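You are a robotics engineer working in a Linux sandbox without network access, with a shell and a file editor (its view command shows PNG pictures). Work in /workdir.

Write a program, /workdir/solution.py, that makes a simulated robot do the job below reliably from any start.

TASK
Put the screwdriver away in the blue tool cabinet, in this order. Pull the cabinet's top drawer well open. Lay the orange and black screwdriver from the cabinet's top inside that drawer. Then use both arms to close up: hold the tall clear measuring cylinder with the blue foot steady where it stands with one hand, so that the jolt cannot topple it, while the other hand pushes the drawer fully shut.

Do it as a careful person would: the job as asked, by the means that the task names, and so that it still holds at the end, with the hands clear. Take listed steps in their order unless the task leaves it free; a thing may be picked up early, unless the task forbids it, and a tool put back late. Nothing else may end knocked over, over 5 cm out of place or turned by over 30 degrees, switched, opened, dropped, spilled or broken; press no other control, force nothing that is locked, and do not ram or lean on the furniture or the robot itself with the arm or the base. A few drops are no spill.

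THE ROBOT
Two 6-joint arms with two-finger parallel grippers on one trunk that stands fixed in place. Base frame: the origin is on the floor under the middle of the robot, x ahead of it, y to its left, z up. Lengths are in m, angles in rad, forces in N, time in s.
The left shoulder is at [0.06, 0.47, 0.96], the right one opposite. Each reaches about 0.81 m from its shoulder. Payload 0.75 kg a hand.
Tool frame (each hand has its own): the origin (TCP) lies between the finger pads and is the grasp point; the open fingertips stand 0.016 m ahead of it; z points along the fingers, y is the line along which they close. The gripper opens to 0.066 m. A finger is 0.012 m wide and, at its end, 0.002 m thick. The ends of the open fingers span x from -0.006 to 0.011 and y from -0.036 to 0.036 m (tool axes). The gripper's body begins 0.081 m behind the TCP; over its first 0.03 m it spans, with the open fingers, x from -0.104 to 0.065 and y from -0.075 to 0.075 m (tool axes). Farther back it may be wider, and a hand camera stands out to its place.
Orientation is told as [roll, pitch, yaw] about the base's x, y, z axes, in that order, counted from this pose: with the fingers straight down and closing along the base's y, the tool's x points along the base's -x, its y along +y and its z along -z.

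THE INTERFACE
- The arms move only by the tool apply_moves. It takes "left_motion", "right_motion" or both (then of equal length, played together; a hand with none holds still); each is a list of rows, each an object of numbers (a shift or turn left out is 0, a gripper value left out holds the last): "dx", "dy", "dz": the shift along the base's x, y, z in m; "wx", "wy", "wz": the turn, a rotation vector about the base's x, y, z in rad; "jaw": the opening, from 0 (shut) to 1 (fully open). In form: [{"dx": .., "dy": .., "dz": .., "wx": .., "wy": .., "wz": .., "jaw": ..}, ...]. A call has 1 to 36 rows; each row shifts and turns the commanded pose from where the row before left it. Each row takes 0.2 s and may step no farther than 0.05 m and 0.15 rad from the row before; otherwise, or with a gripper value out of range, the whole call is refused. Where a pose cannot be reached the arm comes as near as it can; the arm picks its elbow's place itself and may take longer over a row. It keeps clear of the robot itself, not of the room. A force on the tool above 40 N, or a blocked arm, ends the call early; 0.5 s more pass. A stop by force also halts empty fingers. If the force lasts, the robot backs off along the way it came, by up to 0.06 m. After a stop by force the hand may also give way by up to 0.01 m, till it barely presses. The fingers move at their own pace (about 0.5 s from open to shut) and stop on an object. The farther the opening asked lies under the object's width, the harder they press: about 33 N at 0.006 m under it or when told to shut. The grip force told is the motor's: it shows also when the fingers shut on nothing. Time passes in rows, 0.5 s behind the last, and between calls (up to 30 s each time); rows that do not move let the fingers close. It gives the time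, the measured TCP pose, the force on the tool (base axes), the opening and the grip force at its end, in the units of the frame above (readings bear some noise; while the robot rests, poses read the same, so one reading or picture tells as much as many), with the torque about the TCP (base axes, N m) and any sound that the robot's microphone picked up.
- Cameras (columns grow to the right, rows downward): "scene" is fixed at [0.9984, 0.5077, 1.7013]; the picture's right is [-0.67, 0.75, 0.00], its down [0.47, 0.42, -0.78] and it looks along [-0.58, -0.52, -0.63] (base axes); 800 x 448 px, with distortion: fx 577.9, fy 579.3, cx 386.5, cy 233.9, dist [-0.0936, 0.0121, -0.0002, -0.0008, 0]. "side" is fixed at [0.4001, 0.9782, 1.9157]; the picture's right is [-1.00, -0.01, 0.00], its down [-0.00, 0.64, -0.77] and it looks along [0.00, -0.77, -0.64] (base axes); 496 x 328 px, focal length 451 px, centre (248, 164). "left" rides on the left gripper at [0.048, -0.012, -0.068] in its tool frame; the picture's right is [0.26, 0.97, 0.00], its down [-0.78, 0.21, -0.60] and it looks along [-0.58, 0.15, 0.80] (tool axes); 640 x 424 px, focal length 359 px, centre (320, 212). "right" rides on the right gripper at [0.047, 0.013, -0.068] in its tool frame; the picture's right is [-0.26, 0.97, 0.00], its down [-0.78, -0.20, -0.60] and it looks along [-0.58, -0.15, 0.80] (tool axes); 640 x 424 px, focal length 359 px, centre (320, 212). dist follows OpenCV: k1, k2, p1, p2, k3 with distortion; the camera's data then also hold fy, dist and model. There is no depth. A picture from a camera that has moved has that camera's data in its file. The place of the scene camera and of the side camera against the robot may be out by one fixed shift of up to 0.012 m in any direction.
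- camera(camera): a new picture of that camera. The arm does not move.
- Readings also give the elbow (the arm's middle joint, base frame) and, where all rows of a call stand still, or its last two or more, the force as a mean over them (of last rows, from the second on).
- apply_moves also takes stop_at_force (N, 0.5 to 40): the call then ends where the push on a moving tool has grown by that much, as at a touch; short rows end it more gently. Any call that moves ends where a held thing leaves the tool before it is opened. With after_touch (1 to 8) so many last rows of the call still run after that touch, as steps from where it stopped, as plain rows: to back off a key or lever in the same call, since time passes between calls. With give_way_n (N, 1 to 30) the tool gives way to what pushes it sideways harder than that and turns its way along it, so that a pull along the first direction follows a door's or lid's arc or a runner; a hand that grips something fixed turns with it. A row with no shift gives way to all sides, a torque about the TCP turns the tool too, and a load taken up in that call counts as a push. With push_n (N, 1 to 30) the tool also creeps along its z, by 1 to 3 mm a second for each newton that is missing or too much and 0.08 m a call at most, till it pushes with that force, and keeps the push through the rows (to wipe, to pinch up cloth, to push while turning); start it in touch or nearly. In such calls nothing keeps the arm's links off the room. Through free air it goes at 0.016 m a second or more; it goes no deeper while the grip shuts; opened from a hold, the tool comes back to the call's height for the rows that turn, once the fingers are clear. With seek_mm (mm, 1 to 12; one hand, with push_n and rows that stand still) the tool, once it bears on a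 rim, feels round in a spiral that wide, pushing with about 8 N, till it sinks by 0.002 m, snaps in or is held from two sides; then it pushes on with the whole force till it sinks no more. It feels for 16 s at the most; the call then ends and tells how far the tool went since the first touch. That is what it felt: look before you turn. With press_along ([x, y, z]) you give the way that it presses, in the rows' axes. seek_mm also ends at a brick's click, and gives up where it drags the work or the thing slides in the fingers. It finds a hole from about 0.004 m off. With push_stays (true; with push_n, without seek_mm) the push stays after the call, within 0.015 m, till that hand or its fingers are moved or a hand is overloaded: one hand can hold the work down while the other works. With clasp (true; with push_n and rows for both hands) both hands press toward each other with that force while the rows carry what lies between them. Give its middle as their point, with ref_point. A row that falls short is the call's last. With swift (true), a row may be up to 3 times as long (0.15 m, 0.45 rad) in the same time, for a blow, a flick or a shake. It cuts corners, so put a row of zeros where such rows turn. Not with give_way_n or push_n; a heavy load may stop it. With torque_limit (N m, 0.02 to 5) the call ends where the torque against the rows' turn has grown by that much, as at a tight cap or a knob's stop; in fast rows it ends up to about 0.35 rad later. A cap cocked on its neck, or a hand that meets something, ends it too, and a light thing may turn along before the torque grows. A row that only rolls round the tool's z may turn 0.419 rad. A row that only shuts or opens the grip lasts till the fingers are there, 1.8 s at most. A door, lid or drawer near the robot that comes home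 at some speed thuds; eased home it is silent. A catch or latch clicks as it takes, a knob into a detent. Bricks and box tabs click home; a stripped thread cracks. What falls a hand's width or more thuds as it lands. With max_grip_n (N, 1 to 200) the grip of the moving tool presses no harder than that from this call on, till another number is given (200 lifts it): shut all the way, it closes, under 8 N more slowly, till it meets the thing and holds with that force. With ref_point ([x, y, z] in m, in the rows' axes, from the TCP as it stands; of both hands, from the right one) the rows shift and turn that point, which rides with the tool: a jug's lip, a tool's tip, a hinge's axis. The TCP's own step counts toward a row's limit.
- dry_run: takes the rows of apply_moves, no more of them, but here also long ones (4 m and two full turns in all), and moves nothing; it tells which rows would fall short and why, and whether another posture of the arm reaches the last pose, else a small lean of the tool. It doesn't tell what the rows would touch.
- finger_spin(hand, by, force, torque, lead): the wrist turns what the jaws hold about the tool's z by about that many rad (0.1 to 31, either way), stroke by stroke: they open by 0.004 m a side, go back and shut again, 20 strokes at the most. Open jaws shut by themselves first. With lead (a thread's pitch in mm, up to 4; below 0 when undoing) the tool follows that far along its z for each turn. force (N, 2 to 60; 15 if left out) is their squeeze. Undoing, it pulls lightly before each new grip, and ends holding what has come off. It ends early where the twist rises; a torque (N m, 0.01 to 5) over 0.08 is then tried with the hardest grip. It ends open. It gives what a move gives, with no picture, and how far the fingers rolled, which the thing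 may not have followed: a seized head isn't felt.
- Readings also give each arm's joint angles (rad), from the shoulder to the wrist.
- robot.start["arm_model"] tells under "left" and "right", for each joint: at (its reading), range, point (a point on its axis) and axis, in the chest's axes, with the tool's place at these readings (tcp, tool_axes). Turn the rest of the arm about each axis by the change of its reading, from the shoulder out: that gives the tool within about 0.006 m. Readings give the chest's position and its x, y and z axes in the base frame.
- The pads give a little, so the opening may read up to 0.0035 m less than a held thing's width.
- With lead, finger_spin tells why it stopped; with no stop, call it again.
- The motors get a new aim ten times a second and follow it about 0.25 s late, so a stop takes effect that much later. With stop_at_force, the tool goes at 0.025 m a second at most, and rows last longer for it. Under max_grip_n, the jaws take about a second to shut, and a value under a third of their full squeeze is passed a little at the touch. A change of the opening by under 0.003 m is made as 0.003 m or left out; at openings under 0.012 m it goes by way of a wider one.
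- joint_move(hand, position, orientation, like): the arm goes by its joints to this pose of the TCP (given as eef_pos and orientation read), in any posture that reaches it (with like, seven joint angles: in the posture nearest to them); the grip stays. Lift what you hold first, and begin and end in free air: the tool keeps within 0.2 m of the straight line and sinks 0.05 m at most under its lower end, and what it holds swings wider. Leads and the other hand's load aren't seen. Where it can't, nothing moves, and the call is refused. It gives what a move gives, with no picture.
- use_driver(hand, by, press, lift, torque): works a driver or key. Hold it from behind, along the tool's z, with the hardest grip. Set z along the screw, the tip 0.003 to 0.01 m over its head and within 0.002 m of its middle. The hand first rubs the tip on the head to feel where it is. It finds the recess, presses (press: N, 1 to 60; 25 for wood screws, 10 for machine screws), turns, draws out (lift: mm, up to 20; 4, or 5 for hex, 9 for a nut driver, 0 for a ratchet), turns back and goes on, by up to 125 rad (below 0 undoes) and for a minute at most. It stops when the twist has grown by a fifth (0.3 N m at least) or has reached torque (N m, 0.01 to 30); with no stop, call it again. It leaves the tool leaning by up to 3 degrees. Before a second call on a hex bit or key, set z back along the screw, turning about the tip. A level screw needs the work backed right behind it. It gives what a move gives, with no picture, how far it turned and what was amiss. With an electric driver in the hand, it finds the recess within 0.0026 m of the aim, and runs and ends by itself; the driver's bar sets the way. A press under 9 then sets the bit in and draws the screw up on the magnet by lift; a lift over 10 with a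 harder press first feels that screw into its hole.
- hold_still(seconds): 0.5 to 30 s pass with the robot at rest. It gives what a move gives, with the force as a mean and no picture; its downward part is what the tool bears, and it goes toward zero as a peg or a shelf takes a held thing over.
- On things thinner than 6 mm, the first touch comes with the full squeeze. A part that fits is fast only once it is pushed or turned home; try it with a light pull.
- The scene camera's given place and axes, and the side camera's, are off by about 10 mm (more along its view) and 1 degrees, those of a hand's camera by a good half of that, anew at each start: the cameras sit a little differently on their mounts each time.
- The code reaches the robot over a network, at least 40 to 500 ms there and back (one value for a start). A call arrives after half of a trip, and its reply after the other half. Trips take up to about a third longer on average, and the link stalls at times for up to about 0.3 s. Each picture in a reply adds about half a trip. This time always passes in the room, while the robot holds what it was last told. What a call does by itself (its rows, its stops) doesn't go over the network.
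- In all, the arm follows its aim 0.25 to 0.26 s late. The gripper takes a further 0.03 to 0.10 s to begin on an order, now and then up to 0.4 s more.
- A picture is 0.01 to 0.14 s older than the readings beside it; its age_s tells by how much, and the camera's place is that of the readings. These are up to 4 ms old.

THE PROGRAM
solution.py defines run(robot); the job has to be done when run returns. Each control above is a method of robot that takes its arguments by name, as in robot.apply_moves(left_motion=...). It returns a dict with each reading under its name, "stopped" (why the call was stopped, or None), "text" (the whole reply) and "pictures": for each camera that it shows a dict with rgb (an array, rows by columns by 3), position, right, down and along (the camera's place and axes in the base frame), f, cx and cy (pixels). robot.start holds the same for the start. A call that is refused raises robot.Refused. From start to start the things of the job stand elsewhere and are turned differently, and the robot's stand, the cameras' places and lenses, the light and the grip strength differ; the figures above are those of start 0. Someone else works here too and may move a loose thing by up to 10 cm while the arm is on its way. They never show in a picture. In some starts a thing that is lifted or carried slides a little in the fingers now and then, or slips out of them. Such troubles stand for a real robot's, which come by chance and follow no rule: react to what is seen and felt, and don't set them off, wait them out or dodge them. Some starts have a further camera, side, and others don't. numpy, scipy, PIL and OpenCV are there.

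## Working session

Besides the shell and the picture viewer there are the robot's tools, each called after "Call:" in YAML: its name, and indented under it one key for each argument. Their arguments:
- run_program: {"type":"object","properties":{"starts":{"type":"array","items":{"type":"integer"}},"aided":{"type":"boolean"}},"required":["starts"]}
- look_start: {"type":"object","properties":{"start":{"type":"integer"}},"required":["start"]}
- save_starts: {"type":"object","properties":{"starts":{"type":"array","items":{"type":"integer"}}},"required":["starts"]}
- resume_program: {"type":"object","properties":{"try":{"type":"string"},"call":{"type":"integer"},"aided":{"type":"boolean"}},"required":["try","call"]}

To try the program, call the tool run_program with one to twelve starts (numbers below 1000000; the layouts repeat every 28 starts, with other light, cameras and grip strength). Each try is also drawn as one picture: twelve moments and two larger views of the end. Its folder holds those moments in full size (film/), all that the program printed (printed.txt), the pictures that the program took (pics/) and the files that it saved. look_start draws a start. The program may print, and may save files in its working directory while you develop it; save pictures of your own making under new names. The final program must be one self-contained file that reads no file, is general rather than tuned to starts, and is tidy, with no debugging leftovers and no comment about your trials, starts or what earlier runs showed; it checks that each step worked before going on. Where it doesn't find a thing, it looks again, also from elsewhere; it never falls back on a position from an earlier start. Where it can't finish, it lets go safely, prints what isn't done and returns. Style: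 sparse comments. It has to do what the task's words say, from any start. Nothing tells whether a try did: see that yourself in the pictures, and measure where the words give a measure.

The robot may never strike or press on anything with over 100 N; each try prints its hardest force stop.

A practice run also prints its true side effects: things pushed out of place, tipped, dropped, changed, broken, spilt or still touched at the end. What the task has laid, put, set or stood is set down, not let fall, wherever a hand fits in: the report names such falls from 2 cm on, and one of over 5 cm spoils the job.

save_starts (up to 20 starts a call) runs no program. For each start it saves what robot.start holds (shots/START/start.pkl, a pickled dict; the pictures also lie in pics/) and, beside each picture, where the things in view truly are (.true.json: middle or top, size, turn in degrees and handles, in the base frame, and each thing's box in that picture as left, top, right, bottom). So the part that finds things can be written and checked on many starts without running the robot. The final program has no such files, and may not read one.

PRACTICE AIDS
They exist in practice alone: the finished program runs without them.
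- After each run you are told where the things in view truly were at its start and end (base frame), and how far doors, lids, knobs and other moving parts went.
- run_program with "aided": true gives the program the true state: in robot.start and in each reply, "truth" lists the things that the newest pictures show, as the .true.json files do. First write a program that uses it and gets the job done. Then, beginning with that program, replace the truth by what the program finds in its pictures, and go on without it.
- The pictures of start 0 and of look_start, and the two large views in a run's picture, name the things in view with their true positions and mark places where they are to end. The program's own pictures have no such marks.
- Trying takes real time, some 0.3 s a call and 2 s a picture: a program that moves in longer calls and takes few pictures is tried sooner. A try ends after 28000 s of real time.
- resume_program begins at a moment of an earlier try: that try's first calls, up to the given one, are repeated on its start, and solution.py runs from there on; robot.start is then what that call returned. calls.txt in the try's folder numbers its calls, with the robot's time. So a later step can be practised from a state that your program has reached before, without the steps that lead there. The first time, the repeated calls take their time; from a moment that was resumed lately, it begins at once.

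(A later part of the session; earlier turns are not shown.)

```bash
cd /workdir && cat src/e_arm.py src/f_plan.py
```

```text
# ---------------------------------------------------------------- the arms
# Joints: waist, shoulder, elbow, forearm roll, wrist pitch, hand roll. The pitch's sign is the wrist's `branch`.

UPPER_ARM, FOREARM, HAND, KINK, FULL_JAW = 0.3058, 0.300, 0.1997, 0.1962, 0.066
LOWEST = np.array([-2.9, -1.7, 0.45, -2.95, -1.75, -2.95])
HIGHEST = np.array([2.9, 1.17, 3.0, 2.95, 2.1, 2.95])

# Balls (x, y, z, radius) in tool axes that cover a shut finger and the rest of a hand.
FINGER = np.array([[-0.001, 0.001, 0.015, 0.001], [0.009, 0.001, 0.015, 0.001], [0.002, 0.004, 0.001, 0.007],
                   [0.001, 0.008, -0.018, 0.013], [-0.001, 0.014, -0.048, 0.021]])
PALM = np.array([[0.052, 0, -0.072, 0.018], [0.035, 0, -0.09, 0.02], [-0.082, 0, -0.103, 0.031], [-0.04, 0, -0.1, 0.026],
                 [0.01, 0, -0.125, 0.042], [0, 0, -0.165, 0.038]] + [[0, y, -0.093, 0.024] for y in (-0.056, -0.02, 0.02, 0.056)])
FINGER_BALLS = 2 * len(FINGER)


def joint_lag(q, way):
    """How far the soft joints stand from their aim after moving up (1), down (-1) or not at all (0)."""
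    lever = max(UPPER_ARM * math.sin(q[1] + KINK) + FOREARM * math.sin(q[1] + q[2]), 0.15)
    sag = np.array([0, 0.049 * lever + 0.0015, 0.010, 0, 0, 0])
    friction = np.array([0.004, 0.049 * lever - 0.0015, 0.013, 0.008, 0.006, 0.008])
    return sag - 0.9 * way * friction


class Link:
    """The robot with its newest readings."""

    def __init__(self, robot):
        self.robot, self.readings = robot, robot.start
        self.arms = [Arm(self, name) for name in ('left', 'right')]

    def call(self, control, **arguments):
        """False if the call was stopped; that eases both arms' aim."""
        self.readings = getattr(self.robot, control)(**arguments)
        if self.readings['stopped']:
            for arm in self.arms:
                arm.command = arm.joints - joint_lag(arm.joints, 0)
        return not self.readings['stopped']


class Arm:
    """One arm; its poses are true ones, that is, readings corrected by `shift` and (in tool axes) `twist`."""

    def __init__(self, link, name):
        side = 1 if name == 'left' else -1
        self.link, self.name, self.side = link, name, side
        self.shoulder, self.signs = np.array([0.06, 0.47 * side, 0.96]), np.array([-side, 1, 1, -side, 1, -side])
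        self.command = self.joints - joint_lag(self.joints, 0)
        self.shift, self.twist = np.zeros(3), np.zeros(3)
        self.load = np.zeros((0, 4))
        view = View(link.readings['pictures'][name])
        axes = Rotation.from_euler('xyz', self.reading('orientation')).as_matrix() @ DOWN
        self.mount = self.told_mount = ((view.place - self.reading('eef_pos')) @ axes, view.axes @ axes)
        self.palm = PALM.copy()
        self.palm[0, 1] = self.mount[0][1]

    def reading(self, what):
        return self.link.readings[f'{self.name}_{what}']

    @property
    def joints(self):
        return np.delete(self.reading('joint angles'), 2) * self.signs

    @property
    def width(self):
        return self.reading('width')

    def chain(self, q):
        """Elbow, wrist, TCP and tool axes as the motors would read them."""
        q = np.moveaxis(q, -1, 0)
        upper, fore = (rot_z(q[0]) @ rot_y(q[1] + bend) for bend in (KINK, q[2]))
        axes = fore @ rot_z(q[3]) @ rot_y(q[4]) @ rot_z(q[5])
        elbow = self.shoulder + UPPER_ARM * upper[..., 2]
        wrist = elbow + FOREARM * fore[..., 2]
        return elbow, wrist, wrist + HAND * axes[..., 2], axes

    def pose(self, q=None):
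        tcp, axes = self.chain(self.joints if q is None else q)[2:]
        return tcp + self.shift, axes @ turn(self.twist)

    def solve(self, tcp, axes, branch, span=None):
        """Joints for a pose, out of range if it is too far; with `span`, the pose is drawn in to that."""
        axes = axes @ turn(-self.twist)
        wrist = tcp - self.shift - HAND * axes[..., 2] - self.shoulder
        far = np.linalg.norm(wrist, axis=-1)
        slope, far = np.arccos(wrist[..., 2] / far), np.minimum(far, span or math.inf)
        upper, fore = (slope + way * np.arccos(np.clip((a * a + far * far - b * b) / (2 * a * far), -1, 1))
                       for way, a, b in ((-1, UPPER_ARM, FOREARM), (1, FOREARM, UPPER_ARM)))
        m = inverted(rot_z(bearing(wrist)) @ rot_y(fore)) @ axes
        return np.stack([bearing(wrist), upper - KINK, fore - upper + KINK - 5 * excess(far - UPPER_ARM - FOREARM),
                         np.arctan2(branch * m[..., 1, 2], branch * m[..., 0, 2]),
                         branch * np.arccos(m[..., 2, 2].clip(-1, 1)),
                         np.arctan2(branch * m[..., 2, 1], -branch * m[..., 2, 0])], -1)

    def balls(self, q, width):
        """Middles and radii of balls that cover the fingers, the hand, the arm and its load, in that order."""
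        (elbow, wrist, _, _), (tcp, axes) = self.chain(q), self.pose(q)
        fingers = FINGER[:, :3] + np.multiply.outer(width, [0, 0.5, 0])[..., None, :]
        tool = [tcp[..., None, :] + part @ inverted(axes)
                for part in (fingers, fingers * [1, -1, 1], self.palm[:, :3], self.load[:, :3])]
        links = [wrist + share * (elbow - wrist) for share in np.linspace(0, 1, 9)] + [(elbow + self.shoulder) / 2]
        middles = np.concatenate(tool[:3] + [np.stack(links, -2), tool[3]], -2)
        return middles, np.r_[FINGER[:, 3], FINGER[:, 3], PALM[:, 3], [0.04, 0.04], [0.035] * 7, 0.05, self.load[:, 3]]

    def play(self, rows, **options):
        return all(self.link.call('apply_moves', **{self.name + '_motion': rows[first:first + 36]}, **options)
                   for first in range(0, len(rows), 36))

    def steer(self, commands, **options):
        """Takes the arm's aim through these joint values, a row or more for each."""
        rows = []
        for command in commands:
            (here, now), (there, then) = self.chain(self.command)[2:], self.chain(command)[2:]
            step, self.command = np.r_[there - here, turn_between(now, then)], command
            count = int(max(np.linalg.norm(step[:3]) / 0.045, np.linalg.norm(step[3:]) / 0.14)) + 1
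            rows += [dict(zip(('dx', 'dy', 'dz', 'wx', 'wy', 'wz'), (step / count).tolist()))] * count
        return self.play(rows, **options)

    def relax(self):
        """Puts the aim where the joints' friction bears no load, so that the arm does not creep."""
        self.steer([self.joints - joint_lag(self.joints, np.array([0, 0.2, 0, 0, 0, 0]))])

    def sink(self, height):
        """Lowers the tool to a height by the shoulder alone, leaning it lightly on what lies in the way."""
        tcp = self.pose()[0]
        command = self.joints - joint_lag(self.joints, np.array([0, 1, 0, 0, 0, 0]))
        command[1] += (tcp[2] - height) / math.dist(tcp[:2], self.shoulder[:2])
        self.steer(line(self.command, command, 5)[1:])

    def nudge(self, shift, count, **options):
        """Shifts the aim on in small rows, whatever the tool does."""
        tcp, axes = self.pose(self.command)
        return self.steer(self.solve(line(tcp, tcp + shift, count + 1)[1:], axes, np.sign(self.command[4])), **options)

    def follow(self, path, touching=False):
        """Leads the joints along a path, with an aim that makes up for their lag."""
        anchor, way, commands = self.joints, np.zeros(6), []
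        lag = anchor - self.command
        for q in path:
            going = abs(q - anchor) > 0.002
            way, anchor = np.where(going, np.sign(q - anchor), way), np.where(going, q, anchor)
            lag = np.where(going, joint_lag(q, way), lag)
            commands.append(anchor - lag)
        finished = self.steer(commands)
        if finished and not touching:
            self.command = np.where(way != 0, self.joints - joint_lag(self.joints, way), self.command)
        return finished

    def glide(self, tcp, axes, pace, touching=False):
        """Moves the tool in a straight line, `pace` metres a row; False if it was stopped."""
        here, now = self.pose()
        swing = turn_between(now, axes)
        shares = np.linspace(0, 1, int(max(math.dist(here, tcp), np.linalg.norm(swing) / 4) / pace) + 2)[1:, None]
        path = self.solve(here + shares * (tcp - here), Rotation.from_rotvec(shares * swing).as_matrix() @ now,
                          np.sign(self.joints[4]), span=0.603)
        return self.follow(np.unwrap(np.vstack([self.joints, path]), axis=0)[1:], touching)

    def reach(self, tcp, axes, pace, within=0.003, rise=0.004):
        """Glides to a pose in free air and corrects what is left, sideways and in height; False if not close."""
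        target = np.array(tcp)
        for _ in range(4):
            self.glide(target, axes, pace)
            miss = self.pose()[0] - tcp
            if math.hypot(*miss[:2]) < within and abs(miss[2]) < rise:
                break
            target[2] = tcp[2] + miss[2] * (abs(miss[2]) < rise)
        return math.hypot(*miss[:2]) < within + 0.005 and abs(miss[2]) < rise + 0.005

    def back_off(self, shift, pace=0.012):
        tcp, axes = self.pose()
        return self.reach(tcp + shift, axes, pace, 0.015, 0.02)

    def swing(self, goal, splits=4):
        """Goes to a posture by the joints, in shorter stretches if the robot refuses."""
        start = self.joints
        command = goal - joint_lag(goal, np.sign(goal - start) * (abs(goal - start) > 0.02))
        tcp, axes = self.chain(command)[2:]
        try:
            if self.link.call('joint_move', hand=self.name, position=tcp.tolist(),
                              orientation=Rotation.from_matrix(axes @ DOWN).as_euler('xyz').tolist(),
                              like=np.insert(command * self.signs, 2, 0).tolist()):
                self.command = command
        except self.link.robot.Refused:
            if splits:
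                self.swing((start + goal) / 2, splits - 1)
                self.swing(goal, splits - 1)
            else:
                self.follow(line(start, goal, 5)[1:])

    def set_jaw(self, width, stages=1, force=200):
        openings = np.linspace(self.width, width, stages + 1)[1:] / FULL_JAW
        self.play([{'jaw': float(np.clip(o, 0, 1))} for o in openings] + [{'dx': 0.0}] * 2, max_grip_n=force)


# ---------------------------------------------------------------- planning

UNFIT = 100
WIDE_OPEN = 0.31
DRIVER_RADII = ((0.01, 0.02, 0.035, 0.05, 0.06), (0.0165, 0.0155, 0.013, 0.013, 0.003))
DRIVER_BALLS = np.array([[s, 0, -AXIS_SLOPE * s, np.interp(s, *DRIVER_RADII) - 0.002] for s in np.linspace(-0.033, 0.155, 9)])
Grasp = namedtuple('Grasp', 'arm choice cost tcp axes width gape postures')


class World:
    """What is known of the cabinet, the things on it and the two arms."""

    def __init__(self, arms):
        self.arms, self.opening = arms, 0.0
        self.cabinet = self.driver = self.cylinder = None

    def other(self, arm):
        return self.arms[arm.side > 0]

    def boxes(self, opening):
        inner, front = DRAWER_HALF_WIDTH, opening + DRAWER_FRONT
        return [((BACK, -HALF_WIDTH, 0), (FACE, HALF_WIDTH, TOP)),
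                ((FACE - RIM_WIDTH, -HALF_WIDTH, 0), (FACE, HALF_WIDTH, TOP + 0.011)),
                ((BACK, HALF_WIDTH, 0), (FACE, 0.42, 0.92)),
                ((FACE, 0.27, PULL_TOP), (0, 0.31, 0.955)),
                ((FACE, -inner, 0), (0, inner, 0.833)),
                ((BACK, -0.325, 0.835), (front, 0.325, DRAWER_FLOOR)),
                ((BACK, inner, 0.835), (front, 0.325, 0.915)),
                ((BACK, -0.325, 0.835), (front, -inner, 0.915)),
                ((front, -0.325, 0.835), (opening + PULL_ROOT, 0.325, PULL_TOP)),
                ((front, -inner, 0.9), (opening, inner, PULL_TOP))]

    def gaps(self, arm, q, width, opening=None):
        """For each of the arm's balls: the gap to the furniture, and that to the cylinder and the other arm."""
        middles, radii = arm.balls(q, width)
        points, other = middles.reshape(-1, 3).T.astype(np.float32), self.other(arm)
        solid, loose = box_gap(points, (-0.3, -0.6, 0), (0.18, 0.6, 0.833)), np.inf
        if self.cabinet:
            own = self.cabinet.to_own(points.T).T.astype(np.float32, order='C')
            for low, high in self.boxes(self.opening if opening is None else opening):
                solid = np.minimum(solid, box_gap(own, low, high))
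        if self.cylinder:
            away = np.hypot(*(points[:2] - self.cylinder.pose[:2, None]))
            for radius, height in ((TUBE_RADIUS, TUBE_HEIGHT), (FOOT_RADIUS, FOOT_HEIGHT)):
                loose = np.minimum(loose, np.hypot(excess(away - radius), excess(points[2] - TOP - height)))
        elbow, wrist, tcp, _ = other.chain(other.joints)
        for middle, radius in [(p, 0.07) for p in line(elbow, wrist, 5)] + [(0.5 * (wrist + tcp), 0.125), (tcp, 0.05)]:
            loose = np.minimum(loose, box_gap(points, middle, middle) - radius)
        return [gap.reshape(middles.shape[:-1]) - radii for gap in (solid, loose)]

    def strain(self, arm, q, width, opening=None, fingers_free=True):
        """How awkward each posture is; UNFIT or more where it cannot be used."""
        beyond = np.sum(excess(LOWEST - q) + excess(q - HIGHEST), -1)
        cost, fit = UNFIT * (2 + beyond), beyond == 0
        q = q[fit]
        solid, loose = self.gaps(arm, q, np.broadcast_to(width, fit.shape)[fit], opening)
        loose = loose[:, 0 if fingers_free else FINGER_BALLS:].min(1, initial=1)
        clash = excess(-0.0009 - solid.min(1, initial=1)) + excess(0.008 - loose)
        cost[fit] = (UNFIT * (clash > 0) + 3000 * clash + (excess(0.05 - loose) / 0.025) ** 2
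                     + (excess(0.02 - solid[:, FINGER_BALLS:FINGER_BALLS + 20].min(1, initial=1)) / 0.015) ** 2
                     + (excess(0.9 - q[:, 2]) / 0.45) ** 2 + (excess(0.4 - abs(q[:, 4])) / 0.12) ** 2
                     + np.sum(excess(abs(q[:, [3, 5]]) - 2.6), 1))
        return cost

    def route(self, arm, goal):
        """Postures, the goal last, between which the joints can swing clear of everything."""
        start, random = arm.joints, np.random.default_rng(0)
        ends = np.array([start, goal])
        end_gaps, end_points = np.minimum(*self.gaps(arm, ends, arm.width)), arm.balls(ends, arm.width)[0]

        def rate(vias):
            corners = np.concatenate([np.tile(start, (len(vias), 1, 1)), vias, np.tile(goal, (len(vias), 1, 1))], 1)
            legs = np.diff(corners, axis=1)
            q = corners[:, :-1, None] + legs[:, :, None] * np.linspace(0.1, 1, 10)[:, None]
            q = q.reshape(len(vias), -1, 6)
            gaps, points = np.minimum(*self.gaps(arm, q, arm.width)), arm.balls(q, arm.width)[0]
            wanted = 0.045
            for gap, point in zip(end_gaps, end_points):
                wanted = np.minimum(wanted, gap + 0.2 * np.linalg.norm(points - point, axis=-1) - 0.003)
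            length = np.linalg.norm(legs * [1, 1, 0.7, 0.4, 0.4, 0.2], axis=2).sum(1)
            return excess(wanted - gaps).max((1, 2)), length

        vias = line(start, goal, 4)[None, 1:3]
        if rate(vias)[0][0] == 0:
            return [goal]
        low, high = LOWEST.copy(), HIGHEST.copy()
        if start[4] * goal[4] > 0:
            (low if goal[4] > 0 else high)[4] = 0.3 * np.sign(goal[4])
        vias = start + random.uniform((0, 0.4), (0.6, 1), (150, 2))[..., None] * (goal - start)
        for spread in (1.0, 0.5, 0.3, 0.15):
            others = random.choice(vias, 150) + random.normal(size=(150, 2, 6)) * random.uniform(0, 0.5 * spread, (150, 1, 1))
            vias = np.vstack([vias[:6], others.clip(low, high)])
            lack, length = rate(vias)
            vias = vias[np.argsort(150 * lack + length)[:6]]
        if rate(vias[:1])[0][0] > 0.03:
            raise Trouble(f'the {arm.name} arm has no clear way')
        return [*vias[0], goal]


def box_gap(points, low, high):
    """Distance of points, given as rows of x, y and z, from a box; below 0 inside."""
    x, y, z = (np.maximum(float(a) - p, p - float(b)) for p, a, b in zip(points, low, high))
    return np.sqrt(excess(x) ** 2 + excess(y) ** 2 + excess(z) ** 2) + np.minimum(np.maximum(np.maximum(x, y), z), 0)


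def jumps(postures):
    """UNFIT where a joint would have to leap between postures that follow each other."""
    return UNFIT * np.any(abs(np.diff(postures, axis=0)) > 1.2, axis=(0, 2))


def plan_lookout(world, arm, point):
    """A posture near the shoulder from which the hand's camera sees the point."""
    heading, far = bearing(point - arm.shoulder), math.dist(point[:2], arm.shoulder[:2])
    out, height = np.array([(0.25, 0.48), (0.27, 0.43), (0.28, 0.37), (0.2, 0.37), (0.2, 0.3)]).T
    axes = aim(heading, np.clip(np.arctan2(arm.shoulder[2] + height - 0.13 - point[2], far - out - 0.05) + 25 * DEG, 0.9, 1.8))
    q = arm.solve(arm.shoulder + np.outer(out, level(heading)) + np.outer(height, UP) + HAND * axes[..., 2], axes, 1)
    return q[np.argmin(world.strain(arm, q, FULL_JAW) - height)]


def plan_pull(world, arm, width):
    """Where along the pull, and how turned, a hand can go all the way between shut and open."""
    cabinet = world.cabinet

    def lay_out(choices):
        place, slant, dip, roll, branch = choices.T
        axes = aim(cabinet.yaw + math.pi + slant, dip, np.copysign(math.pi / 2, roll))
        tcp = cabinet.to_base(np.outer(place, [0, 1, 0]) + PULL_HEIGHT * UP)
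        stages = [(0, -0.008), (0, 0.06), (0.1, 0.1), (0.2, 0.2), (WIDE_OPEN, WIDE_OPEN), (WIDE_OPEN, WIDE_OPEN + 0.05)]
        q = np.array([arm.solve(tcp + out * cabinet.out, axes, np.sign(branch)) for _, out in stages])
        cost = np.max([world.strain(arm, p, width, opening) for p, (opening, _) in zip(q, stages)], 0) + jumps(q)
        cost += (slant / 0.25) ** 2 + ((dip - 10 * DEG) / 0.1) ** 2 + (place / 0.25) ** 2
        return cost + 0.3 * np.ptp(q, axis=0).sum(1) + 0.05 * abs(q[1] - arm.joints).sum(1), tcp, axes, q

    choice, cost = optimise(lambda c: lay_out(c)[0], (-0.24, -0.4, 0.05, -1, -1), (0.2, 0.4, 0.4, 1, 1))
    _, tcp, axes, q = lay_out(choice[None])
    return Grasp(arm, choice, cost, tcp[0], axes[0], 0.025, width, q[:, 0])


def driver_grip(lean, tilt, facing):
    """Tool axes in the screwdriver's own, leaning along it and tilted round it."""
    return rot_x(tilt) @ rot_y(lean) @ DOWN @ rot_z(facing)


def plan_pick(world, arm, facing, seed=None):
    """The best grip of this hand on the screwdriver; its postures are afar, near, touching and holding."""
    (x, y, yaw), surface, _ = world.driver

    def lay_out(choices):
        station, lean, tilt, _, depth, play = choices.T
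        width = 2 * np.interp(station, *DRIVER_RADII)
        gape = np.minimum(width + play, FULL_JAW)
        axes = rot_z(yaw) @ driver_grip(lean, tilt, facing)
        spot = [x, y, 0] + np.outer(station, level(yaw)) + np.outer(surface + AXIS_HEIGHT - AXIS_SLOPE * station, UP)
        ahead, tcp = axes[..., 2], spot - depth[:, None] * axes[..., 2]
        touch = tcp + np.outer((gape - width) / 2 * abs(np.sin(tilt)), UP)
        q = np.array([arm.solve(touch - 0.1 * ahead, axes, 1, span=0.595), arm.solve(touch - 0.04 * ahead, axes, 1),
                      arm.solve(touch, axes, 1), arm.solve(tcp, axes, 1)])
        cost = np.max([world.strain(arm, p, w) for p, w in zip(q, (gape, gape, gape, width))], 0) + jumps(q)
        camera = (tcp + apply(axes, arm.palm[0, :3]) - [x, y, surface + AXIS_HEIGHT]) @ rot_z(yaw)
        room = np.linalg.norm(camera[:, None] - DRIVER_BALLS[:, :3], axis=2) - DRIVER_BALLS[:, 3] - PALM[0, 3]
        cost += (excess(0.012 - room.min(1)) / 0.004) ** 2
        cost += np.interp(station, (-0.02, 0.005, 0.016, 0.025, 0.045, 0.052, 0.069, 0.075, 0.14), (0.6, 0, 0.1, 1, 1, 30, 30, 2, 5))
        cost += (lean / 1.0) ** 2 + (tilt / 0.6) ** 2 + (excess(depth - 0.004) / 0.005) ** 2 + ((0.036 - play) / 0.015) ** 2
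        return cost + 0.1 * abs(q[0, :, 5] - arm.joints[5]), tcp, axes, width, gape, q

    bounds = (-0.02, -1.05, -0.95, facing, 0.003, 0.018), (0.14, 1.05, 0.95, facing, 0.013, 0.036)
    choice, cost = optimise(lambda c: lay_out(c)[0], *bounds, seed)
    _, tcp, axes, width, gape, q = lay_out(choice[None])
    return Grasp(arm, choice, cost, tcp[0], axes[0], width[0], gape[0], q[:, 0])


def held_balls(grasp):
    station, lean, tilt, facing, depth, _ = grasp.choice
    middles = (DRIVER_BALLS[:, :3] - [station, 0, -AXIS_SLOPE * station]) @ driver_grip(lean, tilt, facing) + depth * UP
    return np.c_[middles, DRIVER_BALLS[:, 3]]


def plan_lay(world, grasp, surface, seed=None):
    """Where on the top or in the drawer the screwdriver, so held, can be laid; its postures are above, half way and down."""
    arm, cabinet, (station, lean, _, facing, depth, _) = copy.copy(grasp.arm), world.cabinet, grasp.choice
    arm.load = held_balls(grasp)
    back, front, height = (BACK, FACE, 0.016) if surface == TOP else (FACE, world.opening + DRAWER_FRONT, 0.15)

    def lay_out(choices):
        x, y, yaw, tilt = choices.T
        axes = rot_z(yaw) @ driver_grip(lean, tilt, facing)
        handle = cabinet.to_base(np.c_[x, y, np.full(len(x), surface + AXIS_HEIGHT - AXIS_SLOPE * station)])
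        tcp = handle + station * level(yaw) - depth * axes[..., 2]
        q = np.array([arm.solve(tcp + rise * UP, axes, 1, span) for rise, span in ((height, 0.598), (height / 2, 0.6), (0.002, None))])
        cost = np.max([world.strain(arm, p, w) for p, w in zip(q, (grasp.gape, grasp.gape, grasp.width))], 0) + jumps(q)
        ends = cabinet.to_own([handle + s * level(yaw) for s in (BUTT, TIP)])
        room = np.min([ends[..., 0] - back, front - ends[..., 0], DRAWER_HALF_WIDTH - abs(ends[..., 1])], axis=(0, 1))
        cost += UNFIT * (room < 0.025) + (excess(0.08 - room) / 0.035) ** 2 + (tilt / 0.4) ** 2
        cost += (excess(np.linalg.norm(handle - arm.shoulder, axis=1) - 0.62) / 0.06) ** 2
        return cost + 0.3 * abs(q[0] - grasp.postures[-1]) @ [1, 1, 0.5, 0.5, 0.5, 0.5], tcp, axes, q

    choice, cost = optimise(lambda c: lay_out(c)[0], (back, -0.28, -3.6, -0.8), (front, 0.28, 3.6, 0.8), seed)
    _, tcp, axes, q = lay_out(choice[None])
    return Grasp(grasp.arm, choice, cost, tcp[0], axes[0], grasp.width, grasp.gape, q[:, 0])


def plan_transfer(world, may_shift):
    """Cost, grip, surface and lay; a grip too weak for the way into the drawer only shifts the screwdriver on the top."""
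    plans = [(UNFIT, None, None, None)]
    grasps = [plan_pick(world, arm, facing) for arm in world.arms for facing in (0, math.pi)]
    for grasp in sorted(grasps, key=lambda g: g.cost):
        station, depth = grasp.choice[[0, 4]]
        weakness = min(30 * grasp.width * (excess(depth - 0.007) / 0.001) ** 2 + (excess(station - 0.085) / 0.015) ** 2, 20)
        for surface, extra in ((DRAWER_FLOOR, weakness), (TOP, 2 if may_shift and world.driver.surface == TOP else UNFIT)):
            if grasp.cost + extra < min(plan[0] for plan in plans):
                lay = plan_lay(world, grasp, surface)
                plans.append((grasp.cost + extra + lay.cost, grasp, surface, lay))
    return min(plans, key=lambda plan: plan[0])


def plan_hold(world, arm, seed=None):
    """A grip on the cylinder's tube from the side, the camera on top; its postures are afar, near and holding."""
    foot = np.r_[world.cylinder.pose[:2], TOP]

    def lay_out(choices):
        slant, dip, height, branch = choices.T
        axes = aim(bearing(foot - arm.shoulder) + slant, dip, math.pi)
        tcp = foot + np.outer(height, UP) + 0.003 * axes[..., 2]
        q = np.array([arm.solve(tcp - back * axes[..., 2], axes, np.sign(branch)) for back in (0.13, 0.065, 0)])
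        cost = np.max([world.strain(arm, p, FULL_JAW, fingers_free=False) for p in q], 0) + jumps(q)
        cost += (slant / 1.2) ** 2 + (dip / 0.4) ** 2 + ((height - 0.14) / 0.04) ** 2
        return cost + 0.3 * np.ptp(q, axis=0).sum(1) + 0.05 * abs(q[0] - arm.joints).sum(1), tcp, axes, q

    choice, cost = optimise(lambda c: lay_out(c)[0], (-1, 0, 0.1, -1), (1, 0.35, 0.19, 1), seed)
    _, tcp, axes, q = lay_out(choice[None])
    return Grasp(arm, choice, cost, tcp[0], axes[0], 2 * TUBE_RADIUS, FULL_JAW, q[:, 0])
```

```bash
cd /workdir && cat src/g_job.py src/z_dev.py
```

```text
# ---------------------------------------------------------------- the job

class Job:
    def __init__(self, robot):
        self.robot, self.link = robot, Link(robot)
        self.arms, self.world = self.link.arms, World(self.link.arms)
        self.camera_errors = {name: None for name in ('scene', 'side') if name in robot.start['pictures']}
        self.shut_reading = 0.0

    # -- looking

    def picture(self, camera):
        return View(self.robot.camera(camera=camera)['pictures'][camera])

    def mask_arms(self, view, arms):
        eye = view.pose()[0]
        for arm in arms:
            middles, radii = (part[:FINGER_BALLS + 20] for part in arm.balls(arm.joints, arm.width))
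            sizes = radii * view.focal[0] / np.linalg.norm(middles - eye, axis=1)
            for (u, v), size in zip(view.project(middles), sizes):
                cv2.circle(view.free, (int(u), int(v)), int(size) + 1, 0, -1)
        return view

    def fixed_views(self):
        views = []
        for name, error in self.camera_errors.items():
            view = self.picture(name)
            view.error = view.error if error is None else error
            self.mask_arms(view, self.arms)
            if error is not None or align(view, self.world.cabinet):
                self.camera_errors[name] = view.error
                views.append(view)
        return views

    def hand_view(self, arm):
        """The hand's picture, with the camera on its true mount and the hand's known error."""
        view = self.picture(arm.name)
        axes = view.axes.T @ arm.told_mount[1]
        view.pivot = view.place - axes @ arm.told_mount[0]
        view.place, view.axes = view.pivot + axes @ arm.mount[0], arm.mount[1] @ axes.T
        mask_fingers(view, view.pivot, axes, arm.width)
        view.error, view.weight = np.r_[arm.shift, axes @ arm.twist], 2.0
        view.spread = np.array([0.004] * 3 + [1.2 * DEG] * 3) if arm.twist.any() else np.array([0.006] * 3 + [3 * DEG] * 3)
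        return self.mask_arms(view, [self.world.other(arm)])

    def adopt_error(self, arm, view):
        arm.shift, arm.twist = view.error[:3], view.error[3:] @ arm.chain(arm.joints)[3]

    def look(self, *arms):
        """New views from the fixed cameras and these hands; they also renew the hands' errors and the cylinder's place."""
        views = self.fixed_views()
        for arm in arms:
            views.append(self.hand_view(arm))
            if align(views[-1], self.world.cabinet):
                self.adopt_error(arm, views[-1])
        self.world.cylinder = find_cylinder(views, self.world.cabinet) or self.world.cylinder
        return views

    def search(self, find, places, arms):
        """What `find` makes of the views, if need be with the hands' cameras turned to these places of the cabinet."""
        found = find(self.look())
        for place in places:
            for arm in arms:
                if found is None:
                    self.travel(arm, plan_lookout(self.world, arm, self.world.cabinet.to_base(place)))
                    found = find(self.look(arm))
        return found

    def sight_driver(self, views):
        return find_driver(views, self.world.cabinet, self.world.opening, self.world.driver)

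    # -- moving

    def travel(self, arm, goal):
        if abs(goal - arm.joints).max() > 0.08:
            for posture in self.world.route(arm, goal):
                arm.swing(posture)

    def park(self, arm):
        cabinet = self.world.cabinet
        self.travel(arm, plan_lookout(self.world, arm, cabinet.to_base([-0.2, 0, TOP]) if cabinet else level(0.0) + TOP * UP))

    # -- finding everything

    def calibrate(self, arm):
        """Finds the camera's true mount, with the floor behind the fingers."""
        for heading in (35, 55, 15) if arm.side > 0 else (-70, -50, -30):
            place = arm.shoulder + 0.32 * level(heading * DEG) + 0.2 * UP
            self.travel(arm, arm.solve(place, aim(heading * DEG, 95 * DEG), 1))
            view = self.picture(arm.name)
            view.place, view.axes = arm.told_mount
            view.pivot = view.place
            if calibrate_mount(view, arm.width):
                arm.mount = view.pose()
                return

    def locate(self, views):
        cabinet, aligned = locate_cabinet(views, [guess for view in views for guess in guess_cabinets(view)])
        if cabinet:
            self.world.cabinet, self.world.cylinder = cabinet, find_cylinder(aligned, cabinet)

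    def survey(self):
        world = self.world
        self.locate([self.mask_arms(View(self.robot.start['pictures'][name]), self.arms) for name in self.camera_errors])
        for arm in self.arms:
            self.calibrate(arm)
        fixed = {name: self.mask_arms(self.picture(name), self.arms) for name in self.camera_errors}
        if not world.cabinet:
            self.locate(list(fixed.values()))
        for arm in self.arms:
            self.park(arm)
        hands = {arm: self.hand_view(arm) for arm in self.arms}
        if not world.cabinet:
            self.locate(list(hands.values()))
        if not world.cabinet:
            raise Trouble('the cabinet is not to be seen')
        fixed, hands = ({key: view for key, view in views.items() if align(view, world.cabinet, 0.02)} for views in (fixed, hands))
        views = [*fixed.values(), *hands.values()]
        if not views:
            raise Trouble("the cabinet's place is not certain")
        world.cabinet = settle_cabinet(views, world.cabinet)
        self.camera_errors.update({name: view.error for name, view in fixed.items()})
        for arm, view in hands.items():
            self.adopt_error(arm, view)
        world.cylinder = find_cylinder(views, world.cabinet) or world.cylinder
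        self.shut_reading = measure_opening(views, world.cabinet, -0.01, 0.01) or 0.0

    # -- the drawer

    def check_opening(self, low, high, arms):
        """Renews how far the drawer is out, looking for its front between these bounds; False if it is not there."""
        world = self.world
        found = self.search(lambda views: measure_opening(views, world.cabinet, max(low, -0.01), high),
                            [(world.opening, 0, PULL_TOP)], arms)
        if found is not None:
            world.opening = max(found - self.shut_reading, 0)
        return found is not None

    def open_drawer(self):
        world, out = self.world, self.world.cabinet.out
        for _ in range(4):
            grasp = min((plan_pull(world, arm, FULL_JAW) for arm in self.arms), key=lambda g: g.cost)
            if grasp.cost >= UNFIT:
                raise Trouble("neither hand reaches the drawer's pull")
            arm, pull = grasp.arm, grasp.tcp + world.opening * out
            self.travel(arm, arm.solve(pull + 0.06 * out, grasp.axes, np.sign(grasp.postures[0, 4])))
            if arm.reach(pull + 0.04 * out, grasp.axes, 0.01):
                arm.glide(pull - 0.006 * out, grasp.axes, 0.006)
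                arm.set_jaw(0)
                if 0.016 < arm.width < 0.034:
                    tcp, axes = arm.pose()
                    arm.glide(tcp + (WIDE_OPEN - world.opening) * out, axes, 0.014, touching=True)
                    world.opening += (arm.pose()[0] - tcp) @ out
                arm.set_jaw(FULL_JAW, 2)
                arm.back_off(0.05 * out)
            self.park(arm)
            if not self.check_opening(world.opening - 0.04, world.opening + 0.04, self.arms):
                self.check_opening(-0.01, TRAVEL, self.arms)
            if world.opening > WIDE_OPEN - 0.04:
                return
        raise Trouble('the drawer does not come out')

    # -- the screwdriver

    def locate_driver(self):
        middle = self.world.opening / 2
        places = [(-0.2, 0, TOP), (middle, 0.1, DRAWER_FLOOR), (-0.15, 0.25, TOP), (middle, -0.15, DRAWER_FLOOR), (-0.2, -0.25, TOP)]
        self.world.driver = self.search(self.sight_driver, places, self.arms[::-1])
        if not self.world.driver:
            raise Trouble('the screwdriver is not to be seen')

    def approach_driver(self, grasp):
        """Brings the open hand near, looking on the way; the grasp as it then has to be, or None."""
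        world, arm = self.world, grasp.arm
        arm.set_jaw(grasp.gape)
        self.travel(arm, grasp.postures[0])
        for stage in (0, 1):
            arm.reach(*arm.pose(grasp.postures[stage]), 0.01, 0.008, 0.01)
            seen = self.sight_driver(self.look(arm))
            if not seen or has_moved(world.driver, seen, 0.02) or abs(wrap(seen.pose[2] - world.driver.pose[2])) > 0.25:
                break
            world.driver = seen
            grasp = plan_pick(world, arm, grasp.choice[3], grasp.choice)
            if grasp.cost >= UNFIT:
                break
        else:
            if arm.reach(*arm.pose(grasp.postures[1]), 0.006, 0.003, 0.006):
                return grasp
        arm.back_off(0.06 * UP - 0.02 * arm.pose()[1][:, 2])
        return None

    def holds_driver(self, arm):
        return arm.width > 0.0015

    def pick_driver(self, grasp, lift):
        arm = grasp.arm
        arm.glide(*arm.pose(grasp.postures[2]), 0.006, touching=True)
        arm.sink(grasp.tcp[2] - 0.004)
        arm.set_jaw(0, 6)
        if abs(arm.width - grasp.width) < 0.0055 and self.holds_driver(arm):
            arm.load = held_balls(grasp)
            tcp, axes = arm.pose()
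            arm.glide(tcp + lift * (UP - 0.5 * axes[:, 2]), axes, 0.007)
            if self.holds_driver(arm):
                return True
        self.let_go(arm, grasp.gape)
        return False

    def let_go(self, arm, width):
        arm.set_jaw(width, 4)
        arm.load = arm.load[:0]
        tcp, axes = arm.pose()
        arm.back_off(0.03 * UP - 0.02 * axes[:, 2], 0.008)
        arm.back_off(max(TOP + 0.06 - arm.pose()[0][2], 0.02) * UP, 0.02)

    def lay_driver(self, lay):
        """Carries the screwdriver to its place and sets it down; False if it is lost on the way."""
        arm = lay.arm
        for goal in self.world.route(arm, lay.postures[0]):
            count = int(abs((goal - arm.joints) * [1.6, 1.6, 1, 0.8, 0.8, 0.6]).max() / 0.06) + 2
            if self.holds_driver(arm):
                arm.follow(line(arm.joints, goal, count)[1:])
        if self.holds_driver(arm):
            arm.reach(*arm.pose(lay.postures[0]), 0.012, 0.01, 0.015)
        if self.holds_driver(arm):
            arm.glide(lay.tcp + 0.014 * UP, lay.axes, 0.012)
        if self.holds_driver(arm):
            arm.sink(lay.tcp[2] - 0.007)
        held = self.holds_driver(arm)
        self.let_go(arm, lay.width + 0.022)
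        return held

    def transfer_driver(self, grasp, surface, lay):
        grasp = self.approach_driver(grasp)
        if grasp:
            lay = plan_lay(self.world, grasp, surface, lay.choice)
            if lay.cost < UNFIT:
                return self.pick_driver(grasp, 0.012 if surface == TOP else 0.035) and self.lay_driver(lay)
        return False

    def stow_driver(self):
        world, shifts = self.world, 0
        self.locate_driver()
        for _ in range(12):
            _, grasp, surface, lay = plan_transfer(world, shifts < 2)
            if not grasp:
                break
            self.park(world.other(grasp.arm))
            laid = self.transfer_driver(grasp, surface, lay)
            shifts += laid and surface == TOP
            world.driver = self.sight_driver(self.look(grasp.arm))
            if not world.driver:
                self.park(grasp.arm)
                self.locate_driver()
            if laid and world.driver.surface == DRAWER_FLOOR:
                return
        if world.driver.surface == TOP:
            raise Trouble('neither hand can take the screwdriver')
        print('The screwdriver slipped into the drawer and could not be laid down anew.')

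    # -- closing up

    def sight_cylinder(self, views):
        return find_cylinder(views, self.world.cabinet)

    def locate_cylinder(self):
        seen = self.search(self.sight_cylinder, [(-0.25, y, TOP) for y in (0.15, -0.15)], self.arms[::-1])
        if not seen:
            raise Trouble('the cylinder is not seen standing on the cabinet')
        self.world.cylinder = seen

    def hold_cylinder(self, arm):
        world = self.world
        arm.set_jaw(FULL_JAW)
        for _ in range(6):
            grasp = plan_hold(world, arm)
            if grasp.cost >= UNFIT:
                break
            self.travel(arm, grasp.postures[0])
            for stage in (0, 1):
                arm.reach(*arm.pose(grasp.postures[stage]), 0.012, 0.008, 0.015)
                before = world.cylinder
                seen = self.sight_cylinder(self.look(arm))
                grasp = plan_hold(world, arm, grasp.choice)
                if not seen or has_moved(before, seen, 0.02) or grasp.cost >= UNFIT:
                    break
            else:
                if all(arm.reach(*arm.pose(q), 0.007, 0.0025, 0.012) for q in grasp.postures[1:]):
                    arm.relax()
                    arm.set_jaw(0, 1, force=8)
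                    if abs(arm.width - grasp.width) < 0.01:
                        return
            self.release_cylinder(arm)
        raise Trouble('the cylinder cannot be held')

    def release_cylinder(self, arm):
        arm.set_jaw(FULL_JAW, 5)
        arm.back_off(-0.09 * arm.pose()[1][:, 2], 0.01)

    def push_drawer(self, grasp):
        """Pushes on the pull with the fingertips till the drawer goes no farther."""
        world, arm, out = self.world, grasp.arm, self.world.cabinet.out
        home = grasp.tcp + 0.016 * out - 0.003 * UP
        arm.reach(home + (world.opening + 0.02) * out, grasp.axes, 0.01, 0.006)
        if arm.glide(home + 0.012 * out, grasp.axes, 0.01, touching=True):
            running = np.dot(arm.reading('wrist_force'), out)
            for _ in range(30):
                if not arm.nudge(-0.002 * out, 2) or np.dot(arm.reading('wrist_force'), out) > running + 8:
                    break
        world.opening = max((arm.pose()[0] - home) @ out, 0)
        arm.back_off(0.05 * out)

    def shut_drawer(self, push):
        world, arm = self.world, push.arm
        self.travel(arm, arm.solve(push.tcp + (world.opening + 0.05) * world.cabinet.out, push.axes, np.sign(push.postures[0, 4])))
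        for _ in range(3):
            self.push_drawer(push)
            self.check_opening(world.opening - 0.04, world.opening + 0.04, [arm])
            if world.opening < 0.004:
                return
        raise Trouble('the drawer does not shut fully')

    def close_up(self):
        world = self.world
        for arm in self.arms:
            self.park(arm)
        self.check_opening(world.opening - 0.1, TRAVEL, self.arms)
        self.locate_cylinder()
        plans = [(plan_hold(world, arm), plan_pull(world, world.other(arm), FULL_JAW)) for arm in self.arms]
        hold, push = min(plans, key=lambda pair: pair[0].cost + pair[1].cost)
        if hold.cost + push.cost >= UNFIT:
            raise Trouble('the cylinder and the drawer cannot both be reached')
        push.arm.set_jaw(0.01)
        self.hold_cylinder(hold.arm)
        try:
            self.shut_drawer(push)
        finally:
            self.release_cylinder(hold.arm)

    def withdraw(self):
        """Sets down what a hand still holds, and takes the hands clear."""
        for arm in self.arms:
            if len(arm.load):
                arm.sink(self.world.driver.surface + AXIS_HEIGHT)
                self.let_go(arm, FULL_JAW)
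            with contextlib.suppress(Trouble):
                self.park(arm)

    def finish(self):
        self.withdraw()
        self.locate_cylinder()


def run(robot):
    job = Job(robot)
    steps = [(job.survey, 'finding the cabinet'), (job.open_drawer, 'opening the drawer'),
             (job.stow_driver, 'laying the screwdriver in it'), (job.close_up, 'shutting it with the cylinder held'),
             (job.finish, 'seeing that the cylinder still stands')]
    for number, (step, _) in enumerate(steps):
        try:
            step()
        except (Trouble, robot.Refused) as trouble:
            print(f'Stopped: {trouble}. Not done: ' + '; '.join(name for _, name in steps[number:]) + '.')
            job.withdraw()
            return
    print('Done: the screwdriver lies in the shut top drawer, and the cylinder stands.')


# ================= development logging (not part of the final program)
import pickle, traceback, time as _time
np.set_printoptions(precision=3, suppress=True, linewidth=220)
_LOG, _REC, _N = [], [], [0]
def _log(*a): _LOG.append(' '.join(str(x) for x in a))
def _short(r):
    if isinstance(r, Grasp): return f'{r.arm.name} cost {r.cost:.1f} {r.choice} tcp {r.tcp}'
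    if isinstance(r, Sighting): return f'{r.pose[:2].round(4)} yaw {wrap(r.pose[2]) / DEG:.1f} z {r.surface} m {r.match:.2f}'
    if isinstance(r, Cabinet): return f'{r.origin[:2].round(4)} {r.yaw / DEG:.2f}'
    if isinstance(r, list) and r and isinstance(r[0], np.ndarray): return f'{len(r)} legs'
    return r if isinstance(r, (bool, float, np.bool_, type(None))) else ''
def _wrapf(name):
    f = globals()[name]
    def g(*a, **k):
        r = f(*a, **k); _log('   ', name, _short(r)); return r
    globals()[name] = g
for _n in ('find_driver', 'find_cylinder', 'measure_opening', 'plan_pull', 'plan_lay', 'plan_hold', 'calibrate_mount'): _wrapf(_n)
def _wrapm(cls, name):
    f = getattr(cls, name)
    def g(self, *a, **k):
        _log('>>', name); r = f(self, *a, **k); _log('<<', name, _short(r)); return r
    setattr(cls, name, g)
for _n in ('survey', 'open_drawer', 'approach_driver', 'pick_driver', 'lay_driver', 'hold_cylinder', 'push_drawer', 'release_cylinder', 'close_up'): _wrapm(Job, _n)
_call = Link.call
def _c(self, control, **kw):
    h = kw.get('hand') or ('left' if 'left_motion' in kw else 'right')
    try: r = _call(self, control, **kw)
    except Exception as e:
        _log('REFUSED', control, h, e); _N[0] += 1; raise
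    _N[0] += 1; d = self.readings
    snd = ['HEARD', d['heard']] if 'heard' in d else []
    _log(f"{_N[0]:3d} t{d['time']:6.1f} {control[:5]} {h[0]} n{len(kw.get(h + '_motion', [])):2d}", np.array(d[h + '_eef_pos']).round(4).tolist(), 'F', d[h + '_wrist_force'], 'w', d[h + '_width'], d[h + '_grip_force'], 'STOP ' + str(d['stopped'])[:110] if d['stopped'] else '', *snd)
    _REC.append(('call', _N[0], control, kw, {k: v for k, v in d.items() if k != 'pictures'}))
    return r
Link.call = _c
_glide = Arm.glide
def _g(self, tcp, axes, pace, touching=False):
    r = _glide(self, tcp, axes, pace, touching); p, R = self.pose()
    _log('        miss', ((p - tcp) * 1000).round(1), 'deg', round(np.linalg.norm(turn_between(R, axes)) / DEG, 1), 'touch' if touching else '', 'q', self.joints.round(2)); return r
Arm.glide = _g
_sink = Arm.sink
def _s(self, height):
    z = self.pose()[0][2]; _sink(self, height); _log('        sink from', round((z - height) * 1000, 1), 'to', round((self.pose()[0][2] - height) * 1000, 1))
Arm.sink = _s
_pic = Job.picture
def _p(self, camera):
    v = _pic(self, camera); _N[0] += 1; v.tag = f'{_N[0]:03d}_{camera}'; _REC.append(('view', v)); return v
Job.picture = _p
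_adopt = Job.adopt_error
def _a(self, arm, view):
    _adopt(self, arm, view); _log('    error', view.tag, (arm.shift * 1000).round(1), (arm.twist / DEG).round(1))
Job.adopt_error = _a
_init = Job.__init__
_J = []
def _i(self, robot): _init(self, robot); _J.append(self)
Job.__init__ = _i
_run = run
def run(robot):
    try: _run(robot)
    except Exception:
        _log(traceback.format_exc()); print(traceback.format_exc()[-600:])
    finally:
        j = _J[0]; _log('cabinet', _short(j.world.cabinet), 'shut', j.shut_reading)
        open('log.txt', 'w').write('\n'.join(_LOG) + '\n')
        out = []
        for r in _REC:
            if r[0] == 'view':
                v = r[1]; r = ('view', {k: x for k, x in v.__dict__.items() if k not in ('rgb', 'light', 'blue', 'orange', 'free')}, cv2.imencode('.png', (v.free * 255).astype(np.uint8))[1])
            out.append(r)
        c = j.world.cabinet
        pickle.dump((out, c and (*c.origin[:2], c.yaw)), open('rec.pkl', 'wb'))
```

```bash
cd /workdir && cat /tmp/t9.py /tmp/t10.py /tmp/rv.py /tmp/ed.py; cat sec.sh; ls runs | tail -30
```

```text
exec(open('/tmp/rv.py').read()); import dev
class Rb: pass
runs=['runs/010_start0']+sorted(glob.glob('runs/011_*'))+sorted(glob.glob('runs/012_*'))
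OUT=[]
for run in runs:
    s=int(run.split('start')[1])%28; d,T=dev.load(s); h,a,u=dev.cab(T); true=Cabinet(*h[:2],bearing(a))
    r=Rb(); r.start=d; link=Link(r); tags,get,cab=views(run); rec,_=pickle.load(open(run+'/rec.pkl','rb')); n=0
    for x in rec:
        if x[0]=='call': link.readings=x[4]; continue
        t=x[1]['tag']
        if not ('left' in t or 'right' in t): continue
        n+=1
        if n<=2: continue
        arm=link.arms['right' in t]; v=get(t); v.error=np.zeros(6); v.spread=np.array([.01]*3+[3*DEG]*3)
        if not align(v,true): continue
        tr=trace_rim(v,true,3); m=rim_misfit(v,v.error,true,tr); g=abs(m)<1.5
        Jm=np.stack([(rim_misfit(v,v.error+1e-5*e,true,tr)-m)/1e-5 for e in np.eye(6)],1)[g]
        info=Jm.T@Jm/(g.sum()/12)   # about a dozen independent points at 1 px
        OUT.append((run,arm.name,t,arm.joints,v.error.copy(),info,g.sum(),np.array(arm.reading('wrist_force'))))
pickle.dump(OUT,open('/tmp/handerr.pkl','wb'))
exec(open('/tmp/rv.py').read()); import dev
np.set_printoptions(precision=1,suppress=True,linewidth=200)
class Rb: pass
r=Rb(); r.start=dev.load(0)[0]; link=Link(r)
for run,name,t,q,e,info,n,F in pickle.load(open('/tmp/handerr.pkl','rb')):
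    if name=='right' and run[-3:] in ('115','127','t14','t26'):
        arm=link.arms[1]; R=arm.chain(q)[3]; sd=np.sqrt(np.diag(np.linalg.inv(info+np.diag(1/np.array([.01]*3+[3*DEG]*3)**2))))
        print(run[-3:],t[:3],n,'q',q,'shift',e[:3]*1e3,'tool',e[:3]@R*1e3,'twist',e[3:]@R/DEG,'sd',sd[:3]*1e3,sd[3:]/DEG)
import sys,pickle,glob,re; sys.path.insert(0,'/workdir')
exec(''.join(open(f).read() for f in sorted(glob.glob('/workdir/src/[a-f]_*.py'))))
np.set_printoptions(precision=3,suppress=True,linewidth=200)
def views(run):
    rec,c=pickle.load(open(run+'/rec.pkl','rb')); files=sorted(f for f in glob.glob(run+'/pics/*.png') if not f.split('/')[-1].startswith('000'))
    out={}
    for r,f in zip([r for r in rec if r[0]=='view'],files):
        out[r[1]['tag']]=(r,f)
    def get(tag):
        r,f=out[tag]; bgr=cv2.imread(f)
        v=View(dict(rgb=bgr[...,::-1],position=[0,0,0],right=[1,0,0],down=[0,1,0],along=[0,0,1],f=1,cx=0,cy=0)); v.__dict__.update(r[1]); v.bgr=bgr; v.file=f
        v.free=(cv2.imdecode(r[2],0)>127).astype(np.float32); return v
    return list(out),get,Cabinet(*c)
def draw(v,cab,pose=None,surface=TOP,cyl=None):
    im=v.bgr.copy(); im[v.free<.5]//=2
    for p in v.project(cab.to_base(rim_ring(0,RIM_TOP,40))): cv2.circle(im,(int(p[0]),int(p[1])),1,(0,255,0),-1)
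    if pose is not None:
        pts=posed(np.array([pose]),DRIVER_BALLS[:,:3],surface+AXIS_HEIGHT)[0]
        for p in v.project(pts): cv2.circle(im,(int(p[0]),int(p[1])),2,(0,255,255),-1)
    if cyl is not None:
        for h,r in ((.003,FOOT_RADIUS),(.14,TUBE_RADIUS),(.26,TUBE_RADIUS)):
            for p in v.project(np.r_[cyl[:2],TOP+h]+r*level(np.arange(24)*15*DEG)): cv2.circle(im,(int(p[0]),int(p[1])),1,(0,0,255),-1)
    return im
def sub(f,a,b):
    s=open(f).read(); assert s.count(a)==1,(f,a,s.count(a)); open(f,'w').write(s.replace(a,b))
def cut(f,a,b,new):
    s=open(f).read(); i=s.index(a); j=s.index(b,i) if b else len(s); open(f,'w').write(s[:i]+new+s[j:])
P,J,A='src/f_plan.py','src/g_job.py','src/e_arm.py'
#!/bin/bash
# sec.sh dir from to : part of a log
awk "/$2/{p=1} p{print} /$3/{if(p&&!/$2/)exit}" $1/log.txt | grep -v "find_cylinder\|cost [23][0-9][0-9]\." | cut -c1-${4:-150}
006_start40
006_start43
006_start9
007_start0
007_start10
007_start11
007_start12
007_start13
007_start15
007_start16
007_start4
007_start5
007_start6
007_start7
007_start8
008_start16
009_start16
010_start0
011_start10
011_start14
011_start16
011_start2
011_start26
011_start9
012_start114
012_start115
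012_start122
012_start124
012_start127
012_start136
```

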